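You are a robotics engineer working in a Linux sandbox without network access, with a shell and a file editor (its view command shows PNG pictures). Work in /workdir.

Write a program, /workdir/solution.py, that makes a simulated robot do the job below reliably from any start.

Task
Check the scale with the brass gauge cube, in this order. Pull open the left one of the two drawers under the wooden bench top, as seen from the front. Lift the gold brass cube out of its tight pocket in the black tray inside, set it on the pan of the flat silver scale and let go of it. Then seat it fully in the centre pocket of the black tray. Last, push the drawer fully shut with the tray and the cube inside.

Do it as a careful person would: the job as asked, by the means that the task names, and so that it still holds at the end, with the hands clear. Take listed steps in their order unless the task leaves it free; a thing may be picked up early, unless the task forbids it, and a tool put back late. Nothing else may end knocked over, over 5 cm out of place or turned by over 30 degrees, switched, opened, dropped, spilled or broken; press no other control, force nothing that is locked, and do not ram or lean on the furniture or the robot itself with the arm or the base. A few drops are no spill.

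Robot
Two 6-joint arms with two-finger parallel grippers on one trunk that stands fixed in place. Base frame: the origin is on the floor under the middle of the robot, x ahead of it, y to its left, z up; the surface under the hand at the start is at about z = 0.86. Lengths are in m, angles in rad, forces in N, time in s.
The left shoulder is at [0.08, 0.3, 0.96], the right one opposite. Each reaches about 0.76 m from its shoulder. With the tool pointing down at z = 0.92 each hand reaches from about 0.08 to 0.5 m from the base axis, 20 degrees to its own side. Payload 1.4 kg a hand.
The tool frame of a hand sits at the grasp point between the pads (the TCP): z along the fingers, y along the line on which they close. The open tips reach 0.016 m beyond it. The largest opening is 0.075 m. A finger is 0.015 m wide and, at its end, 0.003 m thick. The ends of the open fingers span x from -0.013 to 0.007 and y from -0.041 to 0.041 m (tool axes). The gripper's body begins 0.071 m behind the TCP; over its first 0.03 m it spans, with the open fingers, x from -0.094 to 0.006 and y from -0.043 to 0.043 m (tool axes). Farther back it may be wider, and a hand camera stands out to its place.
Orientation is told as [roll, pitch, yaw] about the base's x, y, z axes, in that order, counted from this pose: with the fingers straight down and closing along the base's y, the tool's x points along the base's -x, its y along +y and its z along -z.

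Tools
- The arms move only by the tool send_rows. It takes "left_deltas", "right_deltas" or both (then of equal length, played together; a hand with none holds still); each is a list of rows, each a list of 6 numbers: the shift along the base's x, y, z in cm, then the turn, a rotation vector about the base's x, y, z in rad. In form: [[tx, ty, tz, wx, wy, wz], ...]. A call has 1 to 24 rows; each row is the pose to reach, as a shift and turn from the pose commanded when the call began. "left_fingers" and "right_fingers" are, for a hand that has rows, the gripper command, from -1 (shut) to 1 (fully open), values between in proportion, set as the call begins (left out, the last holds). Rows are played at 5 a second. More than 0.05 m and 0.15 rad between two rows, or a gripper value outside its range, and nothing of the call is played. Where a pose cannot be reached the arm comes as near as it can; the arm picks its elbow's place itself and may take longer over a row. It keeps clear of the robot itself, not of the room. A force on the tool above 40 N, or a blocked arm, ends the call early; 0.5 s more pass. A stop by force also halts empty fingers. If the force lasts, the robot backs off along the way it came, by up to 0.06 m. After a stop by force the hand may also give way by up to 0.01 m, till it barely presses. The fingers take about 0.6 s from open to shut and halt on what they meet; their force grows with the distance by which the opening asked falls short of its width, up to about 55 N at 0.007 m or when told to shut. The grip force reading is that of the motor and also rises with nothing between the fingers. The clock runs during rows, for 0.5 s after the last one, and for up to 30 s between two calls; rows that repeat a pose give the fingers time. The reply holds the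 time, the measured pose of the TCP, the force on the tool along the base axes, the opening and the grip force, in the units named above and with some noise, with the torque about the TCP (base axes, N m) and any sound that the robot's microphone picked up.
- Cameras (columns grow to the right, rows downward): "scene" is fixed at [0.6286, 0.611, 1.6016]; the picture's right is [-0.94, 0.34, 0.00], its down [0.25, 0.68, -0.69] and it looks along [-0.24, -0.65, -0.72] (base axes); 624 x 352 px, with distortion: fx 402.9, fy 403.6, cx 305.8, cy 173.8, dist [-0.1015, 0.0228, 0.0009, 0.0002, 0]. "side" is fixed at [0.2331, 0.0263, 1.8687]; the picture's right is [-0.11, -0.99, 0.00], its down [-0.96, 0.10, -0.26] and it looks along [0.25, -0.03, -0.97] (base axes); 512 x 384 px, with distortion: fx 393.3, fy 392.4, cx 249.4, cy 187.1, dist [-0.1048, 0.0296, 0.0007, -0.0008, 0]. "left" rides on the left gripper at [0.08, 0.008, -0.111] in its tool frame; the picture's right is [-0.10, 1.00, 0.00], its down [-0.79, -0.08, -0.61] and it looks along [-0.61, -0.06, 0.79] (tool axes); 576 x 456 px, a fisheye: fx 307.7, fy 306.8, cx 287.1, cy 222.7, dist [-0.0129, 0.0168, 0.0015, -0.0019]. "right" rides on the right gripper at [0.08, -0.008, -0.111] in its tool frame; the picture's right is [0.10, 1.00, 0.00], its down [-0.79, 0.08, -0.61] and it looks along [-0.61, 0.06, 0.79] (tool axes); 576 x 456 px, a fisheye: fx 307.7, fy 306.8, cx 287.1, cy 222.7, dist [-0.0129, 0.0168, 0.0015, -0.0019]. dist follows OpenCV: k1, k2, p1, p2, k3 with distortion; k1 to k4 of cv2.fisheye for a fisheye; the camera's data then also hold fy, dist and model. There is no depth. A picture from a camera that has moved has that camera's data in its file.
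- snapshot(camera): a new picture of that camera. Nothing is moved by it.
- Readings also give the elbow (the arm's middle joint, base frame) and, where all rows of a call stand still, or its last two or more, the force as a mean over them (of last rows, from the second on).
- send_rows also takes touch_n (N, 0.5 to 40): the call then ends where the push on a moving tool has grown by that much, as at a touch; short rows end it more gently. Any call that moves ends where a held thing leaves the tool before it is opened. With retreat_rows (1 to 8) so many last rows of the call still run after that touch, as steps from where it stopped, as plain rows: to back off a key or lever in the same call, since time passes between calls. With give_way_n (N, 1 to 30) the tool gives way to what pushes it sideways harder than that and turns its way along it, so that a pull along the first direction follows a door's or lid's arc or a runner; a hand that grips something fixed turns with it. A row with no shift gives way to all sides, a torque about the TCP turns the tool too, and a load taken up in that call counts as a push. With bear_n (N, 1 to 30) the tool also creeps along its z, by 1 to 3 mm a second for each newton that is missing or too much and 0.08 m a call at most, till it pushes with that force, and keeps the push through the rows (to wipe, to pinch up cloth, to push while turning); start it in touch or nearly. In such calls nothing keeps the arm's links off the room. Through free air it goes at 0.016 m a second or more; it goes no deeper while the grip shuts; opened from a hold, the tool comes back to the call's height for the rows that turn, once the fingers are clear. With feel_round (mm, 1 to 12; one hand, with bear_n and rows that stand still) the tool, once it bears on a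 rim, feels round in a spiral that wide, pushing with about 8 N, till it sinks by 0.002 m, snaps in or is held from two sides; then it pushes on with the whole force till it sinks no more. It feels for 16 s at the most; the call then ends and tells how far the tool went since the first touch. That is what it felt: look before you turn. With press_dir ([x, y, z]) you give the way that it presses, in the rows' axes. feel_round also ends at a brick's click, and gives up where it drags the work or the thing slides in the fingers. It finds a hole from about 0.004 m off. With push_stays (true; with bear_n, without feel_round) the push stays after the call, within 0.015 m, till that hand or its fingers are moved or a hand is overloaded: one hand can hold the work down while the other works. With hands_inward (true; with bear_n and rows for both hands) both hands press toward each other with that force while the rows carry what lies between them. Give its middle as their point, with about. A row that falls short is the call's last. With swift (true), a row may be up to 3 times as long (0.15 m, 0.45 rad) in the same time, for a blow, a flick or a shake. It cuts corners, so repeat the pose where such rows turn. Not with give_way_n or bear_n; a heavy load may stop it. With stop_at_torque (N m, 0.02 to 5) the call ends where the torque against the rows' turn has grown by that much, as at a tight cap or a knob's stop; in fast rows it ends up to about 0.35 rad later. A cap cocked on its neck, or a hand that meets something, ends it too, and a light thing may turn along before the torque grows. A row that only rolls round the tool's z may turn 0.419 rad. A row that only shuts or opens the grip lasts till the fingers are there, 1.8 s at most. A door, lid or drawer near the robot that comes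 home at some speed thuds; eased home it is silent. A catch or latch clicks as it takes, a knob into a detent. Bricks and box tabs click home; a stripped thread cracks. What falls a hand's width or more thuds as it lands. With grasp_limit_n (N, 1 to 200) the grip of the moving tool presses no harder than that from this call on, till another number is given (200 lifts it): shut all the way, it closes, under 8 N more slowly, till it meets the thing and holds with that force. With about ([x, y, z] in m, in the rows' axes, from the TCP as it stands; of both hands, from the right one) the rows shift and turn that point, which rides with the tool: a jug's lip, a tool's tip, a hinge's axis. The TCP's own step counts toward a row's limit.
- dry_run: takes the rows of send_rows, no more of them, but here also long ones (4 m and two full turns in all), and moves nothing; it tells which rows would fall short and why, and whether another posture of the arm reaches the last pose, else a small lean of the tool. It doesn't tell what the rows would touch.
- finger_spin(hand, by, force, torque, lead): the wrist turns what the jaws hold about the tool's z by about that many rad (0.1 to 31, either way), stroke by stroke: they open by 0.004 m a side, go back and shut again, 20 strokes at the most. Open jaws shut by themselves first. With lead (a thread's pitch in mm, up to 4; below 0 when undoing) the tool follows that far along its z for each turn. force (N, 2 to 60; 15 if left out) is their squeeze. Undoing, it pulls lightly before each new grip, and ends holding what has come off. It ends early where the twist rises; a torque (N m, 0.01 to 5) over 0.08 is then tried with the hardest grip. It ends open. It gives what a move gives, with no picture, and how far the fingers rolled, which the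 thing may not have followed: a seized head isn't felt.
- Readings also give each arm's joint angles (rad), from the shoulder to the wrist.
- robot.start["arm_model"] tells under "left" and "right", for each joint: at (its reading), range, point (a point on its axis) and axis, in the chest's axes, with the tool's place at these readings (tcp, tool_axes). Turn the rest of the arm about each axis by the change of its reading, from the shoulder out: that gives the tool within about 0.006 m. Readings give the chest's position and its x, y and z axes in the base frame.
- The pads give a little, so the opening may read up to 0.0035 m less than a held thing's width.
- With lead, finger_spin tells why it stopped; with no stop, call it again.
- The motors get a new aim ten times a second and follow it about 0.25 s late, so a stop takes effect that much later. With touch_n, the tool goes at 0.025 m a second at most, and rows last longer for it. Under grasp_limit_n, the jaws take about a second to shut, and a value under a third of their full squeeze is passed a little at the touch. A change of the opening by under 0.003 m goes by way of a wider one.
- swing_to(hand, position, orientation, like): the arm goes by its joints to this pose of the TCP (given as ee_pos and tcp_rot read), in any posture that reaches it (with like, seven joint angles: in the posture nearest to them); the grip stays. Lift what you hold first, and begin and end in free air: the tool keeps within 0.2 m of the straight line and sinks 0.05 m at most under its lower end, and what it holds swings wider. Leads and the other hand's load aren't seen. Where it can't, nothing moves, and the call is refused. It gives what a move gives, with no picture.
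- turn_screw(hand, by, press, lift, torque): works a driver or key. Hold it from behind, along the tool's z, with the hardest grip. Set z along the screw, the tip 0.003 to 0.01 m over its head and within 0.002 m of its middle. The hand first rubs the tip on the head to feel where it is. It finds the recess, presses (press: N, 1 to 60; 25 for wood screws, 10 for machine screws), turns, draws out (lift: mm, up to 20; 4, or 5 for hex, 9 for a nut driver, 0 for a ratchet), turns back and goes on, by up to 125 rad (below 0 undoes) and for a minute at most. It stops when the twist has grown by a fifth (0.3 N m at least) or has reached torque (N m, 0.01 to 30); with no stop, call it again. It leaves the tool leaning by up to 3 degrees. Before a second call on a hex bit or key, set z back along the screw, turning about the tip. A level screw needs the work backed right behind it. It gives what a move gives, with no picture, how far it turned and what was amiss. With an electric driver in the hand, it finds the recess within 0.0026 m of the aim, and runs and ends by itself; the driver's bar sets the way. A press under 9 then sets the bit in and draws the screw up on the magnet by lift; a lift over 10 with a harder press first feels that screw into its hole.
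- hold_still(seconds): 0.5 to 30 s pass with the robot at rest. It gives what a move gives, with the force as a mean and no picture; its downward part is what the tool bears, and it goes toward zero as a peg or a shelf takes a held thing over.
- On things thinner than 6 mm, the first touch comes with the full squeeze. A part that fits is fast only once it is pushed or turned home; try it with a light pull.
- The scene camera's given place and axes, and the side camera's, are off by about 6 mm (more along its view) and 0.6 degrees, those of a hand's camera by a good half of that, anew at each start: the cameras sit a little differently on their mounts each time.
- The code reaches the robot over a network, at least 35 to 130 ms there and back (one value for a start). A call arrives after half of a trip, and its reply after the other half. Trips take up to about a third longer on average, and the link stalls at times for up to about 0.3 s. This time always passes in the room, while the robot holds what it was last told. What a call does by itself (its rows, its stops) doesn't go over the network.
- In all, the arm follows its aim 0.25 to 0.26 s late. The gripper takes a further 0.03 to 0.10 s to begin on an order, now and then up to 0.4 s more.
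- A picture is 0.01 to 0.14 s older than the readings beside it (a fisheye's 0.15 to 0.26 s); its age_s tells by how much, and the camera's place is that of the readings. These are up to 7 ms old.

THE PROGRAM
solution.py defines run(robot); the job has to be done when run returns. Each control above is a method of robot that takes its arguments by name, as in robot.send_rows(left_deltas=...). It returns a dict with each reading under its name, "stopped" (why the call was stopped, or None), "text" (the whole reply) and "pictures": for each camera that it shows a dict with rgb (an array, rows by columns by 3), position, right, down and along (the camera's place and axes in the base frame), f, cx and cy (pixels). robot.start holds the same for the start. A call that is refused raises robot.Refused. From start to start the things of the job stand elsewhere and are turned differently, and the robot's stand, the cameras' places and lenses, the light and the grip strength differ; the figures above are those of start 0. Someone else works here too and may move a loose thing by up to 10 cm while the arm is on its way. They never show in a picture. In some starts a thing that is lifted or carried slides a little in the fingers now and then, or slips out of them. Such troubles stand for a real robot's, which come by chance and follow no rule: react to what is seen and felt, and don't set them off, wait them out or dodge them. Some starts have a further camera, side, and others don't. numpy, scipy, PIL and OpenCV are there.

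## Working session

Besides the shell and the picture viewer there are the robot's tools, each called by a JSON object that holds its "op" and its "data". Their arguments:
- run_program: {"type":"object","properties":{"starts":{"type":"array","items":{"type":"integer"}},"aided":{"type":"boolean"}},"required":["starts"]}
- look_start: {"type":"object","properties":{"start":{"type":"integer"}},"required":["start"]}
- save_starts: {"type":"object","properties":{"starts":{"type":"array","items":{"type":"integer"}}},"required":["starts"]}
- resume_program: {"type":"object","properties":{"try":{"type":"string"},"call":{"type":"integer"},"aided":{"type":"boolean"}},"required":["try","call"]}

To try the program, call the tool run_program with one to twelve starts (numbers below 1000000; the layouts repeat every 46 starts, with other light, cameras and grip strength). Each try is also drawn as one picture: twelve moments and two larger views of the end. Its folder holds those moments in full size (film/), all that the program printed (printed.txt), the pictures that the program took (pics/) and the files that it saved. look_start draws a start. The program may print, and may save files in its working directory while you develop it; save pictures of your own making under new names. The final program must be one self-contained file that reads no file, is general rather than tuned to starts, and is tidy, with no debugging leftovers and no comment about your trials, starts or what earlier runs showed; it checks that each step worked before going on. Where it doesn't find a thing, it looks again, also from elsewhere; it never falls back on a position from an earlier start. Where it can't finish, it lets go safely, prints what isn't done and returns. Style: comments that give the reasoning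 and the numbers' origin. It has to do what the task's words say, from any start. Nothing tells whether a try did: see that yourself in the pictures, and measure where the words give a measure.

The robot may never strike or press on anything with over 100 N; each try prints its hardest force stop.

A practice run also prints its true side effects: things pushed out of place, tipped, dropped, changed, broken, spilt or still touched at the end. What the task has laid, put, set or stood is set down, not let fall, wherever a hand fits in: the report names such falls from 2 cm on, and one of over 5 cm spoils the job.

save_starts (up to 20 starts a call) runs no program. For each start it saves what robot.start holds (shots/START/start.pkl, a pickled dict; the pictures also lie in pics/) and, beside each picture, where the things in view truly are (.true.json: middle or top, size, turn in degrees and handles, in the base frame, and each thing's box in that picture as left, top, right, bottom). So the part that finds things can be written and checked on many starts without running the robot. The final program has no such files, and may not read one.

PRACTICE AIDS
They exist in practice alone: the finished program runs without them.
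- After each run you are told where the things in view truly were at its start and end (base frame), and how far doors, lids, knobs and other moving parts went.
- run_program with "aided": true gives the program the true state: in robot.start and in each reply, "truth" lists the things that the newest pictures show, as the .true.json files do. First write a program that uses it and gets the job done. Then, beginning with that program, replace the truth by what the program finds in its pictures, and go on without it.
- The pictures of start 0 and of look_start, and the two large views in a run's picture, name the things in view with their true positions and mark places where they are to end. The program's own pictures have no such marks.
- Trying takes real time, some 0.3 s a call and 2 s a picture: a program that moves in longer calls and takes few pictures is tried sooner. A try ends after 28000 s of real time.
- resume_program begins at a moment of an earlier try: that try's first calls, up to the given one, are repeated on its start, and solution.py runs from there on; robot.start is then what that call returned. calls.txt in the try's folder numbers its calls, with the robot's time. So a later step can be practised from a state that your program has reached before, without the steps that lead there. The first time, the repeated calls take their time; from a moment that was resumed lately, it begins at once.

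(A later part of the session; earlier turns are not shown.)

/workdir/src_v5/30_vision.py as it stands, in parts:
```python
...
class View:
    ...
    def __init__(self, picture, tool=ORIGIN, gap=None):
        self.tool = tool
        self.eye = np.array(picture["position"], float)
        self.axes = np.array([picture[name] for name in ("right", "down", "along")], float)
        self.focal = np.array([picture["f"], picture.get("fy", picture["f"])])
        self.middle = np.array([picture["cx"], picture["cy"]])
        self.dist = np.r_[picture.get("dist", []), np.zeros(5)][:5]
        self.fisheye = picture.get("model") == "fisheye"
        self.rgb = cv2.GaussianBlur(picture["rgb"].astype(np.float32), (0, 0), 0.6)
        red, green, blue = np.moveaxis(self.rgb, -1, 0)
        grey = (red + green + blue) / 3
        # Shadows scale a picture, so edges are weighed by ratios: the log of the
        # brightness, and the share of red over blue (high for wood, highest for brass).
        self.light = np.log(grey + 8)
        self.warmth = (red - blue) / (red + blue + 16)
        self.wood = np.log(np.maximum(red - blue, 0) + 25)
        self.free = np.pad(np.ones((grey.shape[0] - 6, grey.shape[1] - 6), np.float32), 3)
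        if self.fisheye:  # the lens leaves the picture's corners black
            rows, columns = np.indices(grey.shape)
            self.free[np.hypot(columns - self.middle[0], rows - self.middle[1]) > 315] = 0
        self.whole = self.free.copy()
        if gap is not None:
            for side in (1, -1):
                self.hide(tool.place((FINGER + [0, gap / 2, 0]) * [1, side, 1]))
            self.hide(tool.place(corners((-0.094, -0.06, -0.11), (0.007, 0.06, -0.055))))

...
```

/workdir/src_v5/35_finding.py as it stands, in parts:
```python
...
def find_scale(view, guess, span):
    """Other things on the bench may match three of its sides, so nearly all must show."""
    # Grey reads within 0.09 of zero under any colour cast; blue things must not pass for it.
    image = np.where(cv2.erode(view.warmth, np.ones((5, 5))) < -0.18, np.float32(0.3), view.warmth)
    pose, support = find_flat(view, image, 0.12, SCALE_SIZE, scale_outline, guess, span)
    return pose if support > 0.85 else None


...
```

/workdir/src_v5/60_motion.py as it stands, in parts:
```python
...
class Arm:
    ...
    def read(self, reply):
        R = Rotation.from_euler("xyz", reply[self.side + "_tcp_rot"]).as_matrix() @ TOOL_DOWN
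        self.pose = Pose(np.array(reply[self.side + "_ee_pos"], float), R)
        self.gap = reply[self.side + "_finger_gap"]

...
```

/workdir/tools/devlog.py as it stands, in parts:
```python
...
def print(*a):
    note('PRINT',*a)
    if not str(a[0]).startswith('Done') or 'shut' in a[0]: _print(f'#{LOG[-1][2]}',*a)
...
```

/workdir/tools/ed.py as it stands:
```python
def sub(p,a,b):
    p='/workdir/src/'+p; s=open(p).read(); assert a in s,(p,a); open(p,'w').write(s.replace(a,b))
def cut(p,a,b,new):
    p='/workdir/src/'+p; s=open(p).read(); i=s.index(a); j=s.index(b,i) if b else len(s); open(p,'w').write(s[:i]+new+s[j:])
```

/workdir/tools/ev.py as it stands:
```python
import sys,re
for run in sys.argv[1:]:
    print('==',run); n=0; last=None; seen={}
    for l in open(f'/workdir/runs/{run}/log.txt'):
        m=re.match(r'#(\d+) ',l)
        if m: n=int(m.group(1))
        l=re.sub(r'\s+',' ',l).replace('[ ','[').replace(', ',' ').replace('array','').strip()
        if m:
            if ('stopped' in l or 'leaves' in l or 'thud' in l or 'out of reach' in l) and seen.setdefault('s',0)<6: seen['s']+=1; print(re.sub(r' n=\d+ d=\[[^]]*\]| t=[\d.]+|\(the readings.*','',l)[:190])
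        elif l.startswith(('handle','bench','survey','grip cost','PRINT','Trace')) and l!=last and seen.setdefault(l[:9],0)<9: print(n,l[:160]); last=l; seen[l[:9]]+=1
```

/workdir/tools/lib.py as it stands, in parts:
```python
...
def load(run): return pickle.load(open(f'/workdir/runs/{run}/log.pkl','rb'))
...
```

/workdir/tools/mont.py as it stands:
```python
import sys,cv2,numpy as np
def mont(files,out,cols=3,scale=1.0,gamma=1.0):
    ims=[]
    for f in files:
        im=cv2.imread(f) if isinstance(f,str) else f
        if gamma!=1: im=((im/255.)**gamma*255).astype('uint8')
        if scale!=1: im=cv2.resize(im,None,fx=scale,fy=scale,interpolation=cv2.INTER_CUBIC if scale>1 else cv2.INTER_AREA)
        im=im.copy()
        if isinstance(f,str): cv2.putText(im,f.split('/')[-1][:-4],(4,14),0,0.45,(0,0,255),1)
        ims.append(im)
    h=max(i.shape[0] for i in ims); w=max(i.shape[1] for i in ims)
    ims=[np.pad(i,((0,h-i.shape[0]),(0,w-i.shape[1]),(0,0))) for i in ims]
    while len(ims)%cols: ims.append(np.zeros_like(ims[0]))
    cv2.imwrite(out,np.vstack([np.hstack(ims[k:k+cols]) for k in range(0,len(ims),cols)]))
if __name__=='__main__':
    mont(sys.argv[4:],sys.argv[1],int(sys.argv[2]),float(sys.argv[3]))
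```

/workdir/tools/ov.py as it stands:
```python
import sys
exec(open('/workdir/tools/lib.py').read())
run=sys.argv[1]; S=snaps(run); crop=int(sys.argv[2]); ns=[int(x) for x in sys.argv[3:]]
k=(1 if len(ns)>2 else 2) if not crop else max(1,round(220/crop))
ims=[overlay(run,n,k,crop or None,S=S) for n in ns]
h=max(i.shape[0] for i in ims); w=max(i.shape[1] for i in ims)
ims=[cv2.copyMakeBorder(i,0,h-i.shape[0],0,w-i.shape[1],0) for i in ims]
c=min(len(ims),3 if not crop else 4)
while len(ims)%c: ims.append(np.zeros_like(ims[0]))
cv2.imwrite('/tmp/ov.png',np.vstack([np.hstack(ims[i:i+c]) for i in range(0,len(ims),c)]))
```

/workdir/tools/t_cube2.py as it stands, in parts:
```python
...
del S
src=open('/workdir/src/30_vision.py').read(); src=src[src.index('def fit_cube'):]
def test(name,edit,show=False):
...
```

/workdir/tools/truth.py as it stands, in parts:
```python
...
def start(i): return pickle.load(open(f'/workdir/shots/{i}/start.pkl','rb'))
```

```bash
cd /workdir && cat > /tmp/v_old.py <<'E'
E
cat > /tmp/e.py <<'E'
exec(open('/workdir/tools/ed.py').read())
cut('30_vision.py','        self.rgb = cv2.GaussianBlur(picture','        self.whole = self.free.copy()','''        rgb = cv2.GaussianBlur(picture["rgb"].astype(np.float32), (0, 0), 0.6)
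        self.free = np.pad(np.ones((rgb.shape[0] - 6, rgb.shape[1] - 6), np.float32), 3)
        if self.fisheye:  # the lens leaves the picture's corners black
            rows, columns = np.indices(self.free.shape)
            self.free[np.hypot(columns - self.middle[0], rows - self.middle[1]) > 315] = 0
        # Over a quarter of any picture is grey (gripper, drawer, floor): that shows its cast.
        red, _, blue = rgb[self.free > 0].T + 1
        cast = np.sqrt(np.percentile(red / blue, 25))
        self.rgb = rgb * np.float32([1 / cast, 1, cast])
        red, green, blue = np.moveaxis(self.rgb, -1, 0)
        # Shadows scale a picture, so edges are weighed by ratios: the log of the
        # brightness, and the share of red over blue (0 for grey, 0.2 for wood).
        self.light = np.log((red + green + blue) / 3 + 8)
        self.warmth = (red - blue) / (red + blue + 16)
        self.wood = np.log(np.maximum(red - blue, 0) + 25)
''')
sub('36_bench.py' if False else '35_finding.py','    # Grey reads within 0.09 of zero under any colour cast; blue things must not pass for it.\n','    # Blue things are cooler than the wood too, and must not pass for the grey plate.\n')
E
echo "test('base',[])" > /tmp/v.py; ls /tmp/cubes.pkl && python3 tools/t_cube2.py; python3 /tmp/e.py; python3 tools/t_cube2.py; echo "DBG=''" > /tmp/v.py
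```

```text
/tmp/cubes.pkl
base: miss 0 | held dev p50/p90/max range [0.3 1.  3.1] up [0.  0.6 1.7] pivot [ 0.3  2.4 14.1]
     held tray n=75 mean [-0.   0.  -0.1] sd [0.8 0.5 0.4]
     free tray n=68 mean [-0.3  0.2 -0.4] sd [5.6 0.6 1.3]
     scale n=24 mean [-4.9  0.6 -0.2] sd [2.1 0.7 1.2]
base: miss 0 | held dev p50/p90/max range [0.4 1.  2.7] up [0.  0.6 1.1] pivot [0.2 1.9 8.1]
     held tray n=75 mean [-0.1  0.1 -0.1] sd [0.7 0.5 0.4]
     free tray n=68 mean [-0.2  0.3 -0.4] sd [5.6 0.6 1.2]
     scale n=24 mean [-4.8  0.6 -0.2] sd [2.1 0.7 1.4]
```

```bash
cd /workdir && cat tools/cubeset2.py; python3 tools/ev.py 024_start16 | head -70
```

```text
# builds /tmp/cubes.pkl: (run,n,view(cropless),args,truth or None,sequence id)
exec(open('/workdir/tools/lib.py').read())
out=[]
for run in sys.argv[1:]:
    S=snaps(run); F=fits(run); L=load(run); known={}; seq=0; lastheld=False; truth={}
    for x in L:
        known.update(T(x[-1])); truth[x[2]]=dict(known)
    for n,name,a,r,t0,t1 in F:
        if name!='find_cube': continue
        held=a[1]==0.035
        if held and not lastheld: seq+=1
        lastheld=held; tr=None; t=truth[n]
        fl=[f for f in F if f[0]==n and f[1] in('find_tray','find_scale') and f[3] is not None]
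        if fl and 'brass cube' in T(S[n][2]):
            f=fl[-1]; seen=t1@f[5].inverse()@f[3]; c=t['brass cube']
            q=t.get('black sample tray middle centre pocket') if f[1]=='find_tray' else t.get('parts scale pan')
            if q:
                Q=upright(q['top'] if f[1]=='find_scale' else np.r_[q['top'][:2],TRAY_TOP],(q['yaw']+90)*DEG)
                if f[1]=='find_scale': Q=Q@upright(-PAN_MIDDLE)
                rel=Q.local(c['centre'])
                if np.linalg.norm(rel[:2])<0.08: tr=(seen.place(rel),f[1],c.get('tilt'))
        out.append((run,n,_plain(a) if 0 else [(x.p,x.R) if isinstance(x,Pose) else x for x in a],(t1.p,t1.R),held,f'{run}/{seq}',tr))
pickle.dump(out,open('/tmp/cubes.pkl','wb')); print(len(out),sum(o[4] for o in out),sum(o[6] is not None for o in out))
== 024_start16
4 bench err [-7. 9. 0.] yaw 0.5 lean [0. 0. 0.]
7 handle err [-7. -13. 2.] yaw 0.5 lean [4. 1.6 -2.3]
10 handle err [-9. -4. 2.] yaw 0.5 lean [4.2 2.3 -2. ]
18 PRINT Done: open the left drawer.
20 survey opening 0.38 true 0.3789 tray (([-83.1 -151.7]) -1) scale None ['err [-3. -3. -5.] yaw 0.5 lean [0.9 3.6 -3.4]']
22 survey opening 0.38 true 0.3789 tray (([-83.1 -151.7]) -1) scale [127.5 -187.2] ['err [-5. -4. 0.] yaw 0.5 lean [3. 2. -3.]']
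22 grip cost 30.0 left heading -91 tilt 52 opening 0.380
22 grip cost 24.5 left heading -91 tilt 52 opening 0.443
22 grip cost 64.5 right heading -1 tilt 40 opening 0.330
22 grip cost 2321.3 left heading -1 tilt 56 opening 0.280
32 survey opening 0.44 true 0.4395 tray (([-141.1 -150.2]) 0) scale [127.5 -187.2] ['err [5. -1. -6.] yaw 0.5 lean [0.7 2.6 -3.9]']
32 grip cost 20.6 left heading -91 tilt 48 opening 0.440
70 PRINT Done: set the cube on the scale.
70 grip cost 20.5 left heading -1 tilt 68 opening 0.440
70 grip cost 20.1 left heading -1 tilt 68 opening 0.443
70 grip cost 23.8 left heading -1 tilt 68 opening 0.390
70 grip cost 40.1 left heading -1 tilt 68 opening 0.340
#87 l withdraw<pick p=[0.6981 0.0478 0.9815] F=[-0.1 -0.4 -0.6] gap=0.0/11.6 stopped in row 5 (left hand): the held thing left the tool; the commanded pose is now the measured one ['stopped 
88 PRINT Setback: the cube has slipped out of the fingers.
90 survey opening 0.44 true 0.4395 tray (([-141.1 -150.2]) 0) scale [126.9 -183.5] ['err [-7. -4. 3.] yaw 0.5 lean [2.9 1.2 -4.1]']
90 PRINT Setback: no grip on the cube is within reach.
92 survey opening 0.44 true 0.4395 tray (([-141.1 -150.2]) 0) scale [124.7 -181.1] ['err [-11. -4. 3.] yaw 0.5 lean [3.1 1.4 -5.1]']
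92 PRINT Setback: no grip on the cube is within reach.
94 survey opening 0.44 true 0.4395 tray (([-141.1 -150.2]) 0) scale [127.8 -182.9] ['err [-9. -4. 3.] yaw 0.5 lean [3. 1.2 -3.6]']
94 PRINT Setback: no grip on the cube is within reach.
96 survey opening 0.44 true 0.4395 tray (([-141.1 -150.2]) 0) scale [123.5 -178.6] ['err [-13. -4. 3.] yaw 0.5 lean [3. 1.3 -6.1]']
96 PRINT Setback: no grip on the cube is within reach.
98 survey opening 0.44 true 0.4395 tray (([-141.1 -150.2]) 0) scale [123.9 -179. ] ['err [-13. -4. 2.] yaw 0.5 lean [3.1 1.3 -5.1]']
98 PRINT Setback: no grip on the cube is within reach.
100 survey opening 0.44 true 0.4395 tray (([-141.1 -150.2]) 0) scale [125.2 -180.8] ['err [-11. -4. 2.] yaw 0.5 lean [3.1 1.3 -4.6]']
100 PRINT Setback: no grip on the cube is within reach.
118 PRINT Not done since no grip on the cube is within reach: seat the cube in the centre pocket; shut the drawer.
```

```bash
cd /workdir && sed -n '/^#59 /,/^#91 /p' runs/024_start16/log.txt | cut -c1-210; python3 tools/ov.py 024_start16 90 70 73 76 79 && echo ok
```

```text
#59 t=113.1 l settle<steer<set_down n=4 d=[ 24.9   3.9 -19.1] p=[0.7157, 0.0444, 0.9293] F=[-14.3, 8.6, -1.0] gap=0.0246/33.3  
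#60 snap left take_bearings<steer<set_down TRUE cube rel [-49.  40.  37.] yaw 0.0 tilt 16
   bearings drift [0. 0. 0.] lean [ 3.9  1.3 -1.5] LOW held [-52.8  40.9  38. ] yaw 0.3 lean [-16.6  -0.4]
#61 t=114.7 l settle<steer<set_down n=2 d=[ -1.3  -0.8 -12.4] p=[0.7154, 0.0456, 0.9168] F=[2.4, -1.9, 0.4] gap=0.0246/33.7  
#62 t=116.5 l press<set_down n=6 d=[0. 0. 0.] p=[0.7174, 0.0449, 0.9061] F=[9.0, -4.2, -0.3] gap=0.0246/34.3  
#63 t=118.2 l press<set_down n=6 d=[0. 0. 0.] p=[0.7203, 0.043, 0.9049] F=[-1.7, 0.0, 2.3] gap=0.0246/33.8  
#64 t=120.2 l grip<set_down n=6 d=[0. 0. 0.] p=[0.7202, 0.0434, 0.9021] F=[-2.7, 1.9, 1.7] gap=0.0452/0.1  
#65 t=121.1 l bend<lift<set_down n=2 d=[ 0.6 -0.3  9.7] p=[0.7207, 0.0431, 0.9025] F=[0.4, -0.5, 0.0] gap=0.0452/0.0  
#66 t=122.2 l bend<lift<set_down n=2 d=[ 0.5 -0.2  9.3] p=[0.7206, 0.0433, 0.9026] F=[14.7, -7.4, -0.9] gap=0.0452/0.1  
#67 t=123.1 l bend<lift<set_down n=2 d=[ 0.4 -0.2  9.2] p=[0.7205, 0.0432, 0.9061] F=[6.1, -2.7, -0.9] gap=0.0452/0.1  
#68 t=124.1 l bend<lift<set_down n=2 d=[ 0.2 -0.1  5.8] p=[0.7207, 0.0431, 0.9122] F=[9.2, -5.5, -0.9] gap=0.0452/0.0  
#69 t=126.8 l withdraw<set_down n=10 d=[-51.5   0.6  73.8] p=[0.6746, 0.0458, 0.9929] F=[5.3, -2.7, 0.1] gap=0.0452/0.1  
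#70 snap left take_bearings<set_down TRUE cube rel [-43.  37.  12.] yaw 0.0 tilt 0
   bearings drift [-1.5 -2.9 -1. ] lean [ 4.1  1.4 -1.6]  
   spot [-48.1  38.1  13.1] yaw 0.1 lean [-0.6 -0. ]
PRINT Done: set the cube on the scale.
   grip cost 20.5 left heading -1 tilt 68 opening 0.440
   grip cost 20.5 left heading -1 tilt 68 opening 0.440
   grip cost 20.1 left heading -1 tilt 68 opening 0.443
   grip cost 23.8 left heading -1 tilt 68 opening 0.390
   grip cost 40.1 left heading -1 tilt 68 opening 0.340
   grip cost 20.5 left heading -1 tilt 68 opening 0.440
#71 t=131.3 l travel<pick n=1 d=[-12.8  -6.2  -2.4] p=[0.6584, 0.041, 0.9887] F=[-6.1, 4.1, -2.4] gap=0.0452/0.0  
#72 snap left take_bearings<pick TRUE cube rel [-43.  37.  12.] yaw 0.0 tilt 0
   bearings drift [-0.3 -0.6  0.3] lean [ 4.   1.5 -1.6]  
   spot [-44.1  38.2  12.1] yaw 0.2 lean [-0.7  0.1]
#73 t=134.6 l settle<pick n=6 d=[ 35.6  -2.  -41.1] p=[0.6894, 0.0362, 0.9578] F=[-9.1, 4.2, -0.6] gap=0.0452/0.0  
#74 t=135.6 l settle<pick n=2 d=[ 4.6  2.5 -9.7] p=[0.6942, 0.0384, 0.9488] F=[-12.7, 6.8, -0.6] gap=0.0452/0.1  
#75 snap left take_bearings<pick TRUE cube rel [-43.  37.  12.] yaw 0.0 tilt 0
   bearings drift [2.9 2.5 0.1] lean [ 4.1  1.4 -1.6]  
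   spot [-50.4  39.3  13.5] yaw 1.3 lean [-0.3  0.3]
#76 t=137.7 l settle<pick n=4 d=[ 15.4   3.7 -28.3] p=[0.71, 0.0414, 0.921] F=[-9.0, 3.8, 2.2] gap=0.0452/0.1  
#77 t=138.9 l settle<pick n=3 d=[ 11.    2.2 -21. ] p=[0.7218, 0.0438, 0.9026] F=[-10.3, 5.2, 0.2] gap=0.0452/0.0  
#78 t=139.6 l settle<pick n=1 d=[-1.1 -0.4 -1.1] p=[0.7227, 0.0422, 0.9024] F=[-7.4, 2.8, 0.2] gap=0.0452/0.1  
#79 t=142.8 l grip<pick n=8 d=[0. 0. 0.] p=[0.7224, 0.0429, 0.9008] F=[-1.8, 0.7, 1.6] gap=0.0247/36.1  
#80 t=143.7 l bend<lift<pick n=2 d=[ 0.7 -0.3  7.8] p=[0.7228, 0.043, 0.9009] F=[-6.6, 3.0, -1.6] gap=0.0247/36.9  
#81 t=144.7 l bend<lift<pick n=2 d=[ 0.6 -0.3  7.7] p=[0.7231, 0.0427, 0.9012] F=[-4.3, 1.1, -1.9] gap=0.0247/36.7  
#82 t=145.6 l bend<lift<pick n=2 d=[ 0.5 -0.2  7.4] p=[0.7228, 0.0431, 0.902] F=[7.2, -3.8, -1.6] gap=0.0247/36.4  
#83 t=146.6 l bend<lift<pick n=2 d=[ 0.4 -0.2  6.6] p=[0.7212, 0.0439, 0.9029] F=[14.4, -7.5, -2.3] gap=0.0247/36.7  
#84 t=147.6 l bend<lift<pick n=2 d=[ 0.3 -0.1  5.9] p=[0.7212, 0.0441, 0.9025] F=[2.5, -0.5, -3.4] gap=0.0247/36.5  
#85 t=148.6 l bend<lift<pick n=2 d=[ 0.3 -0.1  6.2] p=[0.72, 0.0439, 0.908] F=[13.9, -7.9, -2.1] gap=0.0247/36.8  
#86 t=149.8 l pick n=3 d=[-3.9  1.9 19.8] p=[0.7175, 0.0455, 0.9259] F=[0.5, -0.6, -3.4] gap=0.0247/35.8  
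#87 t=152.6 l withdraw<pick n=5 d=[-24.6   0.2  37.7] p=[0.6981, 0.0478, 0.9815] F=[-0.1, -0.4, -0.6] gap=0.0/11.6 stopped in row 5 (left hand): the held thing left the tool; the commanded pose is now the measu
#88 snap left pick TRUE cube rel [-46.  37.  12.] yaw 11.0 tilt 0
PRINT Setback: the cube has slipped out of the fingers.
#89 t=154.7 l travel<survey<find_missing n=5 d=[-89.1  20.7   7.3] p=[0.6095, 0.065, 0.9818] F=[0.4, -1.1, -0.8] gap=0.0749/0.1  
#90 snap left survey<find_missing TRUE cube rel [-46.  37.  12.] yaw 11.0 tilt 0
   spot [-48.   37.4  12. ] yaw 10.8 lean [-1.2  0.4]
   survey opening 0.44 true 0.4395 tray (array([-141.1, -150.2]), 0) scale [ 126.9 -183.5] ['err [-7. -4.  3.] yaw 0.5 lean [ 2.9  1.2 -4.1]']
   grip cost 1205.0 left heading 11 tilt 68 opening 0.440
   grip cost 1205.0 left heading 11 tilt 68 opening 0.440
   grip cost 1204.9 left heading 11 tilt 68 opening 0.443
   grip cost 1208.8 left heading 11 tilt 68 opening 0.390
   grip cost 1225.1 left heading 11 tilt 68 opening 0.340
   grip cost 1205.0 left heading 11 tilt 68 opening 0.440
PRINT Setback: no grip on the cube is within reach.
#91 t=161.1 l travel<survey<find_missing n=2 d=[-13.9 -39.6  -0.6] p=[0.5953, 0.0293, 0.9955] F=[-6.5, 4.1, -2.5] gap=0.0749/0.0  Traceback (most recent call last):
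  File "/workdir/tools/ov.py", line 5, in <module>
    ims=[overlay(run,n,k,crop or None,S=S) for n in ns]
         ~~~~~~~^^^^^^^^^^^^^^^^^^^^^^^^^^
  File "<string>", line 43, in overlay
KeyError: 73
```

```bash
cd /workdir && python3 tools/ov.py 024_start16 70 60 70 72 75 && echo ok
```

```text
ok
```

View /tmp/ov.png

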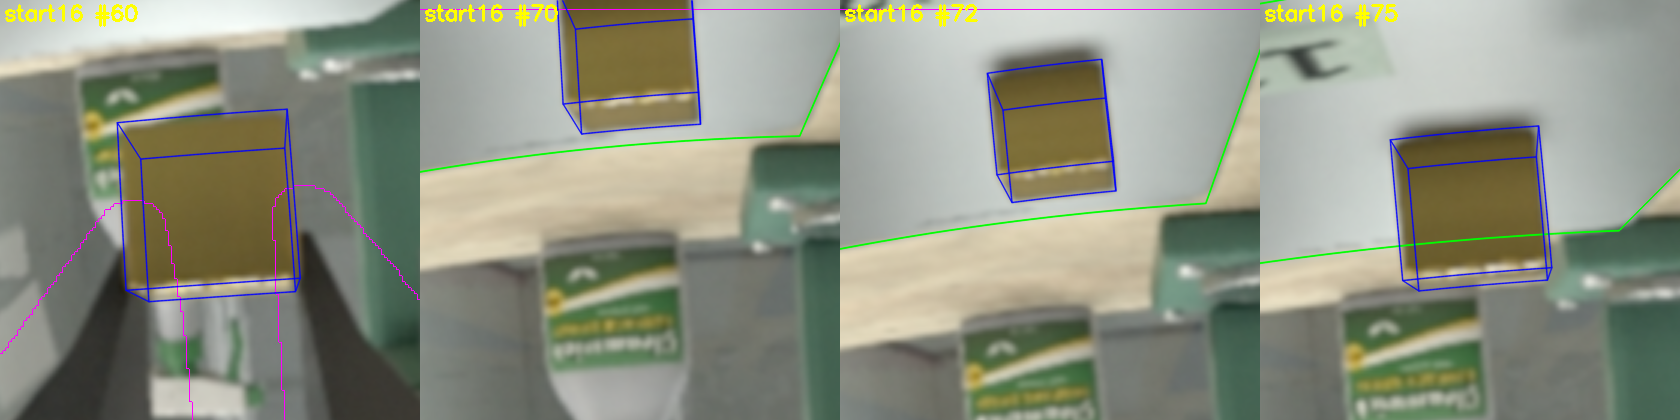

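```bash
cd /workdir && ls runs/024_start1 runs/024_start1/film; python3 tools/ev.py 024_start1 | cut -c1-200 | sed -n '1,45p'; python3 - <<'E'
import pickle,numpy as np
np.set_printoptions(precision=2,suppress=True)
for s in range(0,46,3):
    st=pickle.load(open(f'/workdir/shots/{s}/start.pkl','rb'))
    print(s,[(c,np.array(p['position']),np.array(p['along']),round(p['f'])) for c,p in st['pictures'].items() if c in('scene',)], 'side' in st['pictures'])
E
```

```text
runs/024_start1:
calls.txt
film
film.png
fits.pkl
log.pkl
log.txt
pics
printed.txt
solution.py

runs/024_start1/film:
00_0s.png
01_19s.png
02_51s.png
03_74s.png
04_98s.png
05_132s.png
06_181s.png
07_234s.png
08_292s.png
09_374s.png
10_463s.png
11_565s.png
== 024_start1
3 bench err [24. -2. 0.] yaw 1.5 lean [0. 0. 0.]
6 handle err [-1. -4. -2.] yaw 1.5 lean [-3.7 -0.5 -1.5]
9 handle err [-2. -9. -4.] yaw 1.5 lean [-3.2 0.5 -1.8]
17 PRINT Done: open the left drawer.
19 survey opening 0.392 true 0.396 tray (([-224.5 -118.4]) 0) scale None ['err [4. 5. -2.] yaw 1.5 lean [-2.4 0.5 0.2]']
21 survey opening 0.392 true 0.396 tray (([-224.5 -118.4]) 0) scale [132.2 -197.2] ['err [-8. 0. 3.] yaw 1.5 lean [-2.9 -0.3 -1.3]']
21 grip cost 25.0 left heading -87 tilt 24 opening 0.392
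21 grip cost 21.5 right heading 3 tilt -8 opening 0.443
21 grip cost 26.7 left heading -87 tilt 32 opening 0.342
21 grip cost 30.4 right heading -87 tilt -8 opening 0.292
21 grip cost 25.0 left heading -87 tilt 24 opening 0.392
63 grip cost 21.2 right heading -23 tilt 48 opening 0.392
63 grip cost 18.4 right heading -23 tilt 48 opening 0.443
63 grip cost 30.6 left heading -23 tilt 52 opening 0.342
63 grip cost 1196.7 left heading -23 tilt 60 opening 0.292
103 PRINT Done: set the cube on the scale.
#123 r travel<set_down p=[0.5818 0.0012 0.9171] F=[-2.3 -0.9 -1.6] gap=0.0/0.0 stopped in row 13 (right hand): the held thing left the tool; the commanded pose is now the measured one ['hear
123 PRINT Setback: the cube has slipped out of the fingers.
125 survey opening 0.401 true 0.3958 tray (([-231.6 -121.2]) 0) scale [132.2 -197.2] ['err [-11. -0. 1.] yaw 1.5 lean [-1.8 1.6 -2.9]']
128 PRINT Setback: the cube is not where it was.
132 survey opening 0.395 true 0.3958 tray (([-227.8 -116.6]) -2) scale [132.2 -197.2] ['err [3. 12. -4.] yaw 1.5 lean [-1.8 0.9 1.7]']
135 survey opening 0.395 true 0.3958 tray (([-227.8 -116.6]) -2) scale [126.9 -191. ] ['err [-11. -6. 5.] yaw 1.5 lean [-0.9 1.5 -1.4]']
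137 survey opening 0.395 true 0.3958 tray (([-227.8 -116.6]) -2) scale [126.9 -191. ] ['err [-3. 1. 5.] yaw 1.5 lean [-0.9 1.5 -1.4]']
139 survey opening 0.395 true 0.3958 tray (([-227.8 -116.6]) -2) scale [126.9 -191. ] ['err [-4. -3. 5.] yaw 1.5 lean [-0.9 1.5 -1.4]']
139 PRINT Setback: no grip on the cube is within reach.
141 survey opening 0.395 true 0.3958 tray (([-227.8 -116.6]) -2) scale [129.6 -192.1] ['err [-8. -6. 4.] yaw 1.5 lean [-0.9 1.3 -1.4]']
143 survey opening 0.395 true 0.3958 tray (([-228.7 -118.7]) -1) scale [129.6 -192.1] ['err [-7. 4. -2.] yaw 1.5 lean [-1.4 1.9 -1.4]']
150 PRINT Setback: the cube is not where it was.
224 PRINT Setback: the scale has been moved.
232 PRINT Setback: the cube is not where it was.
234 PRINT Setback: no grip on the cube is within reach.
242 PRINT Setback: the cube is not where it was.
264 PRINT Not done since the cube is not where it was: seat the cube in the centre pocket; shut the drawer.
0 [('scene', array([0.63, 0.61, 1.6 ]), array([-0.24, -0.65, -0.72]), 403)] True
3 [('scene', array([-0.17,  0.93,  2.27]), array([ 0.3 , -0.59, -0.75]), 439)] True
6 [('scene', array([ 0.15, -0.69,  1.48]), array([ 0.41,  0.72, -0.56]), 439)] True
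9 [('scene', array([1.  , 0.95, 1.56]), array([-0.46, -0.74, -0.49]), 439)] True
12 [('scene', array([0.66, 0.76, 1.92]), array([-0.19, -0.6 , -0.78]), 439)] True
15 [('scene', array([0.67, 0.86, 1.89]), array([-0.17, -0.65, -0.74]), 439)] True
18 [('scene', array([0.62, 0.54, 1.66]), array([-0.25, -0.56, -0.79]), 405)] True
21 [('scene', array([0.38, 0.84, 1.43]), array([ 0.04, -0.9 , -0.44]), 439)] True
24 [('scene', array([0.19, 0.43, 1.7 ]), array([ 0.3 , -0.46, -0.84]), 291)] True
27 [('scene', array([0.38, 0.82, 1.92]), array([ 0.02, -0.64, -0.77]), 439)] True
30 [('scene', array([0.65, 0.69, 1.47]), array([-0.33, -0.74, -0.59]), 410)] True
33 [('scene', array([ 0.12, -0.67,  1.57]), array([ 0.32,  0.69, -0.65]), 439)] True
36 [('scene', array([0.5 , 0.76, 1.46]), array([-0.11, -0.81, -0.57]), 386)] True
39 [('scene', array([ 1.17, -0.12,  1.54]), array([-0.7 ,  0.03, -0.72]), 340)] True
42 [('scene', array([0.46, 0.56, 1.68]), array([-0.04, -0.61, -0.79]), 373)] True
45 [('scene', array([ 1.03, -0.2 ,  1.65]), array([-0.57,  0.09, -0.82]), 329)] True
```

```bash
cd /workdir && python3 - <<'E'
import cv2,numpy as np
ims=[cv2.resize(cv2.imread(f'runs/024_start1/film/{f}'),None,fx=1,fy=1) for f in ('07_234s.png','11_565s.png')]
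print(ims[0].shape); cv2.imwrite('/tmp/ov.png',np.hstack(ims))
E
grep -n "TRUE" runs/024_start1/log.txt | sed -n '/#125/,$p' | head -3
```

```text
(400, 640, 3)
191:#125 snap right survey<find_missing TRUE cube rel [-86.7  99.5   4. ] yaw 23.0 tilt 90
197:#128 snap left take_bearings<pick TRUE cube rel [-86.7  99.5   4. ] yaw 23.0 tilt 90
204:#132 snap left survey<find_missing TRUE cube rel [-86.7  99.5   4. ] yaw 23.0 tilt 90
```

View /tmp/ov.png

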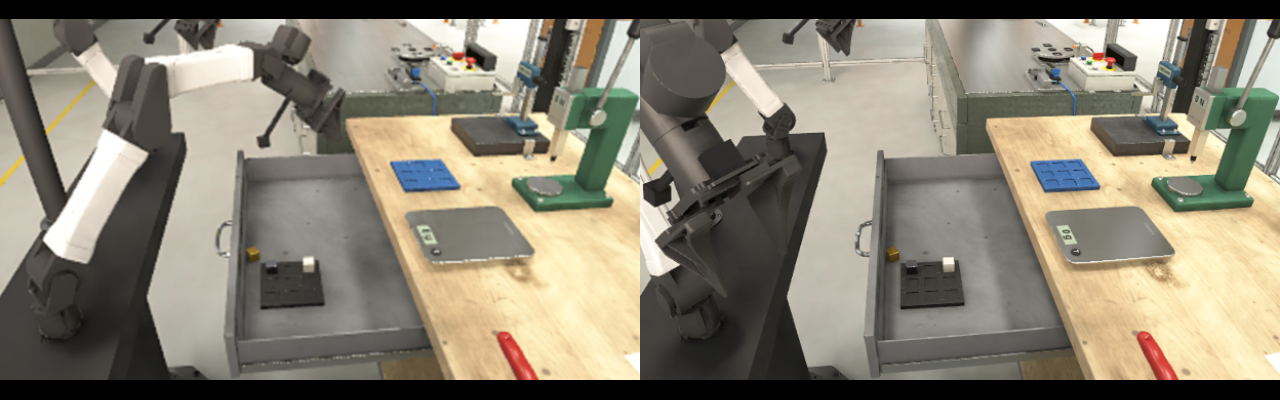

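```bash
cd /workdir && cat runs/024_start15/printed.txt | tail -22; ls runs/024_start15; grep -n "heard" runs/024_start15/log.txt | cut -c1-260
```

```text
#25 Setback: the tray has been moved.
#62 Setback: the cube has slipped out of the fingers.
#94 Setback: the tray has been moved.
#120 Setback: the cube is not where it was.
#319 Setback: the left hand was stopped at its work.
#628 Setback: the cube has slipped out of the fingers.
#687 Setback: the cube has slipped out of the fingers.
#788 Done: shut the drawer.
calls.txt
film
film.png
fits.pkl
log.pkl
log.txt
pics
printed.txt
solution.py
98:#62 t=140.3 r travel<set_down n=14 d=[ 126.7 -210.2  175.2] p=[0.6169, -0.132, 0.9593] F=[-12.2, -5.3, -2.8] gap=0.0/40.4 stopped in row 11 (right hand): the held thing left the tool; the commanded pose is now the measured one ['heard: thud', 'stopped in ro
1128:#786 t=1076.0 l press<shut_drawer n=6 d=[0. 0. 0.] p=[0.6141, -0.1624, 0.8027] F=[-8.9, 11.3, 4.4] gap=0.0/24.6  ['heard: click']
```

```bash
cd /workdir && grep -n -B1 -A2 "grip<set_down" runs/024_start15/log.txt | cut -c1-150 | grep "grip<" ; python3 tools/st.py 024_start15 50 135 | cut -c1-200
```

```text
172:#110 t=215.4 l grip<set_down n=6 d=[0. 0. 0.] p=[0.5025, 0.0079, 0.7457] F=[0.3, -0.3, -0.4] gap=0.0453/0.0  
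251:#155 t=297.2 l grip<set_down n=6 d=[0. 0. 0.] p=[0.5372, 0.0396, 0.7404] F=[-2.3, 0.3, 2.4] gap=0.0455/0.0  
308:#192 t=359.9 r grip<set_down n=6 d=[0. 0. 0.] p=[0.7123, -0.2378, 0.9134] F=[0.0, -0.4, 0.0] gap=0.0465/0.2  
370:#232 t=414.0 r grip<set_down n=6 d=[0. 0. 0.] p=[0.5678, 0.0755, 0.7464] F=[-0.4, -0.1, -0.9] gap=0.0461/0.1  
552:#376 t=567.1 l grip<set_down n=6 d=[0. 0. 0.] p=[0.5828, -0.0482, 0.7603] F=[-2.5, 3.1, 1.6] gap=0.0462/0.1  
663:#460 t=651.7 l grip<set_down n=6 d=[0. 0. 0.] p=[0.5849, -0.0498, 0.7598] F=[-2.3, 1.2, 2.6] gap=0.0464/0.0  
760:#533 t=728.4 l grip<set_down n=6 d=[0. 0. 0.] p=[0.5714, -0.0445, 0.7447] F=[1.3, -0.7, 2.5] gap=0.0455/0.1  
846:#593 t=801.0 l grip<set_down n=6 d=[0. 0. 0.] p=[0.5825, -0.0503, 0.7526] F=[-4.1, 2.4, 3.2] gap=0.0457/0.1  
959:#665 t=905.5 l grip<set_down n=6 d=[0. 0. 0.] p=[0.4537, -0.0402, 0.741] F=[-2.5, 2.4, 1.6] gap=0.0463/0.1  
1041:#719 t=985.3 l grip<set_down n=6 d=[0. 0. 0.] p=[0.5883, 0.1073, 0.7466] F=[1.3, 0.4, 0.4] gap=0.0455/0.0  
1114:#775 t=1049.4 l grip<set_down n=6 d=[0. 0. 0.] p=[0.5835, -0.0496, 0.7565] F=[-0.2, -0.3, -0.3] gap=0.0463/0.1  ["left hand out of reach, approac

51 pick [-42.4 -42.4 12] y0.0 t0 |  spot [-45.6 -42.9 12.3] y-1.6 [1 0.1]
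54 pick [-42.4 -42.4 12] y0.0 t0 |  spot [-46.2 -43.3 12.4] y-3.1 [1.8 0] G243
61 pick [-60.8 -35.4 83] y-3.0 t1 | slip [-1.6 0.4 0.7] [0 5.9 0] STOP PRINT Setback: the cube has slipped out of the fingers
64 surve [30.7 18.6 15] y0.0 t0 spot None
67 surve [30.7 18.6 15] y0.0 t0 spot [34.4 16.6 12.5] y-2.3 [-0.5 -0.1] grip cost 18.9 left heading 0 tilt 52 opening 0.440 grip cost 18.9 left heading 0 tilt 52 opening 0.440 grip cost 16.8 left head
69 pick [30.7 18.6 15] y0.0 t0 |  spot [35.3 16.4 12.8] y-2.5 [-1 0.8]
72 pick [30.7 18.6 15] y0.0 t0 |  spot [34.6 17.8 14.1] y0.9 [-1.5 -0.4]
74 pick [30.7 18.6 15] y0.0 t0 |  spot [35.1 17.5 14.9] y0.6 [-0.1 -0.3]
78 pick [30.1 18.2 15] y0.0 t0 |  spot [35.2 17.9 15.1] y-1.3 [2.1 0]
80 pick [30.9 17.9 15] y0.0 t0 |  spot [35.3 17.8 15.2] y-1.5 [1.9 0] G247
92 pick [12.1 16 86] y-1.0 t0 | slip [-3.6 -1 3.3] [0 1.8 0]
94 set_d [-409.4 50.2 -34] y1.0 t5 PRINT Setback: the tray has been moved
96 set_d [-150 -54.3 107] y38.0 t7 |  [-152.6 -54.7 108.5] y38.2 [9.4 5.9]
99 steer [-132.8 -40 58] y39.0 t6 |  [-136 -42.2 59.6] y39.7 [8.5 7.1]
103 steer [-118.4 -26 37] y39.0 t6 |  [-120.9 -27.9 37.9] y39.6 [7.8 7.6] G453
115 set_d [-107 -18.6 4] y40.0 t0 |  spot [-108.6 -19.2 5] y39.4 [-0.6 -0.3] grip cost 24.2 right heading 34 tilt 44 opening 0.445 grip cost 24.2 right heading 34 tilt 44 opening 0.445 grip cost 26.2 
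118 pick [-107 -18.6 4] y40.0 t0 |  spot [-107 -18.3 3.4] y40.6 [-0.5 -0.4]
120 pick [-125.4 46.5 4] y39.0 t0 |  spot None PRINT Setback: the cube is not where it was
123 surve [-125.4 46.5 4] y39.0 t0 spot [-126.3 46 3.8] y40.3 [-0.4 -0.4] grip cost 24.1 left heading 35 tilt 20 opening 0.445 grip cost 24.1 left heading 35 tilt 20 opening 0.445 grip cost 25.0 left 
125 pick [-125.4 46.5 4] y39.0 t0 |  spot [-125.9 47.1 4.4] y39.8 [0.1 0]
127 pick [-125.4 46.5 4] y39.0 t0 |  spot [-127.3 46.8 6] y39.3 [-0.2 -0.2]
129 pick [-125.4 46.5 4] y39.0 t0 |  spot [-126.8 46.7 5.7] y39.9 [-1.3 -1.1]
133 pick [-125.4 46.5 4] y39.0 t0 |  spot [-127.2 47.1 5.2] y39.6 [-1.7 -1]
```

```bash
cd /workdir && cat > /tmp/a.py <<'E'
exec(open('tools/lib.py').read())
import os
for run in sorted(os.listdir('runs')):
    try: L=load(run)
    except Exception as e: continue
    g=None; k=0
    for t,sd,n,kw,r in L:
        if t.startswith('grip<pick') and r[sd+'_finger_gap']<0.03 and r[sd+'_finger_gap']>0.018: g=(r['time_s'],np.array(r[sd+'_ee_pos'])); path=0; last=g[1]; k+=1
        if g and 'time_s' in r and sd+'_ee_pos' in r and not r.get('pictures'):
            p=np.array(r[sd+'_ee_pos']); path+=np.linalg.norm(p-last); last=p
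            if r.get('stopped') and 'left the tool' in r['stopped']: print(run,n,t,'pick',k,'dt %.1f'%(r['time_s']-g[0]),'d',((p-g[1])*1000).round(),'path %.0f'%(path*1000),'t',r['time_s'])
E
python3 /tmp/a.py
```

```text
Traceback (most recent call last):
  File "/tmp/a.py", line 7, in <module>
    for t,sd,n,kw,r in L:
        ^^^^^^^^^^^
ValueError: not enough values to unpack (expected 5, got 2)
```

```bash
cd /workdir && sed -i "s/    g=None; k=0/    if len(L[0])!=5 or run<'013': continue\n    g=None; k=0/" /tmp/a.py && python3 /tmp/a.py
```

```text
022_start0 442 withdraw<pick<_run pick 4 dt 7.0 d [ 2.  2. 71.] path 75 t 584.4
023_start10 138 withdraw<pick pick 2 dt 9.9 d [-24.  -5.  73.] path 78 t 207.9
024_start1 123 travel<set_down pick 3 dt 14.8 d [-187.  188.   16.] path 312 t 195.6
024_start15 62 travel<set_down pick 1 dt 10.7 d [ 96. -99. 212.] path 286 t 140.3
024_start15 628 pick pick 10 dt 6.8 d [ 7. -4. 42.] path 45 t 845.3
024_start15 686 withdraw<pick pick 12 dt 6.2 d [ 8. -2. 54.] path 56 t 932.9
024_start16 87 withdraw<pick pick 2 dt 9.8 d [-24.   5.  81.] path 87 t 152.6
```

```bash
cd /workdir && for r in runs/023_* runs/024_*; do echo "$r: $(grep 'in hand' $r/log.txt | sed 's/.*change//' | tr -s ' ' | awk '{printf "%s | ", $0}' | sed 's/\] \[[^ ]* /] /g; s/\[ /[/g' | cut -c1-420)"; done
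```

```text
runs/023_start0:  [1.4 0.2 -4.6] 1.3 0. ]  |  [1.3 -0.4 -2.7] 0. -3.6 0. ]  |  [0.1 -2. 0.3] 0. -2.4 0. ]  |  [-0.2 -1.8 -0.6] 4. 0.]  |  [0.1 0. 2.5] 0. -2.4 0. ]  |  [-1. 0. 3.] 0. -3.7 0. ]  | 
runs/023_start10:  [5.9 -0.8 -2.1] 7.2 0. ]  |  [1.6 1.6 -2.7] 0.3 0. ]  |  [1.8 0.3 2. ] 0. -1. 0.]  | 
runs/023_start15: 
runs/023_start18:  [1.4 3.4 -1.4] 0. -2.8 0. ]  |  [0.9 -0.8 -1.9] 0. -4.5 0. ]  |  [-1. 2.1 0.4] 0.5 0. ]  |  [0.7 -0.6 -0.8] 0. -6.5 0. ]  | 
runs/023_start2:  [2.8 -0.7 -2.9] 0. -1.6 0. ]  |  [2.6 -0.8 -3.4] 1.8 0. ]  |  [1.2 -1. 0.9] 0. -9.7 0. ]  |  [1.6 -2.5 -0.7] 5.9 0. ]  |  [1. 0.2 2.8] 2. 0.]  |  [1.6 -0.1 1.7] 2.8 0. ]  |  [-1.6 0. -2.3] 0. -9.7 0. ]  |  [-2.7 0.1 2.6] 3. 0.]  |  [7.5 -0.3 -6.6] 4.3 0. ]  |  [-3.5 0.2 3.9] 3.6 0. ]  |  [2.9 -0.4 -3.5] 0. -2.6 0. ]  |  [-1. -2.6 2. ] 2.2 0. ]  |  [3.6 -0.1 -4. ] 2.4 0. ]  |  [-0.5 -0.1 0. ] 0. -5. 0.]  |  [1.8 0.8 
runs/023_start20: 
runs/023_start3:  [4.7 0.3 -3.4] 3.1 0. ]  |  [2.1 -0.3 1.6] 4.5 0. ]  |  [2.5 1.5 -4.1] 0. -1. 0.]  |  [1.9 1.5 0.1] 2.2 0. ]  |  [-0. -0. 3.8] 0. -4.6 0. ]  | 
runs/023_start4:  [-0.4 -5.8 -1. ] 0. -3. 0.]  |  [1.6 -0.1 1.9] 0. -1.9 0. ]  |  [-0.3 -6.9 -0.3] 0. -3.7 0. ]  |  [-1.2 -3.7 1.4] 0. -1.6 0. ]  | 
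runs/024_start1:  [0.1 -0.2 1.6] 0. -6.5 0. ]  |  [2.5 -5.8 -1.6] 6.4 0. ]  |  [-1.1 0.2 -0.1] 0. -5.4 0. ]  |  [-0.9 0.2 2. ] 0. -2.1 0. ]  |  [-0.2 -3.3 -1.8] 0. -3. 0.]  | 
runs/024_start10:  [0.1 3. 1.7] 5.5 0. ]  |  [0.1 -2.3 -0. ] 0. -3.5 0. ]  | 
runs/024_start14:  [4. -0.9 -2.8] 3.6 0. ]  |  [2.8 -0.2 -2.2] 7.5 0. ]  |  [3.1 4.8 -2.5] 0. -0.6 0. ]  | 
runs/024_start15:  [-1.6 0.4 0.7] 5.9 0. ]  |  [-3.6 -1. 3.3] 1.8 0. ]  |  [0.2 2.2 -2. ] 0. -4.7 0. ]  |  [-0.3 2.4 -1.4] 2.4 0. ]  |  [0.2 -0. 2.2] 1. 0.]  |  [-1.3 -1.8 2.3] 0. -1.2 0. ]  |  [1.4 -0.1 0. ] 9.3 0. ]  |  [6.1 0. -5.4] 0. -6. 0.]  |  [-5.4 0.1 5.5] 8.2 0. ]  |  [-1.4 -0.1 -2.2] 0. -0.1 0. ]  |  [2. 0. -2.3] 0. -1.4 0. ]  |  [3.4 0.3 -3.7] 2.5 0. ]  |  [1.7 0.1 -1.5] 1.5 0. ]  |  [-4. 0.5 3.1] 1.8 0. ]  |  [3.9 0.1 -4.
runs/024_start16:  [0.7 -0. 0.9] 4.1 0. ]  | 
runs/024_start2:  [1.8 -1.4 -1.5] 0. -2. 0.]  |  [0.1 -2.4 -0.1] 0. -1.3 0. ]  | 
runs/024_start20:  [2.3 -0.1 -2.9] 0. -1.5 0. ]  |  [-1.2 0.1 1.7] 0. -0.2 0. ]  |  [0.5 -0.9 -0.9] 0. -4.5 0. ]  |  [-0.8 2.4 0.5] 0. -0.2 0. ]  | 
runs/024_start23: 
```

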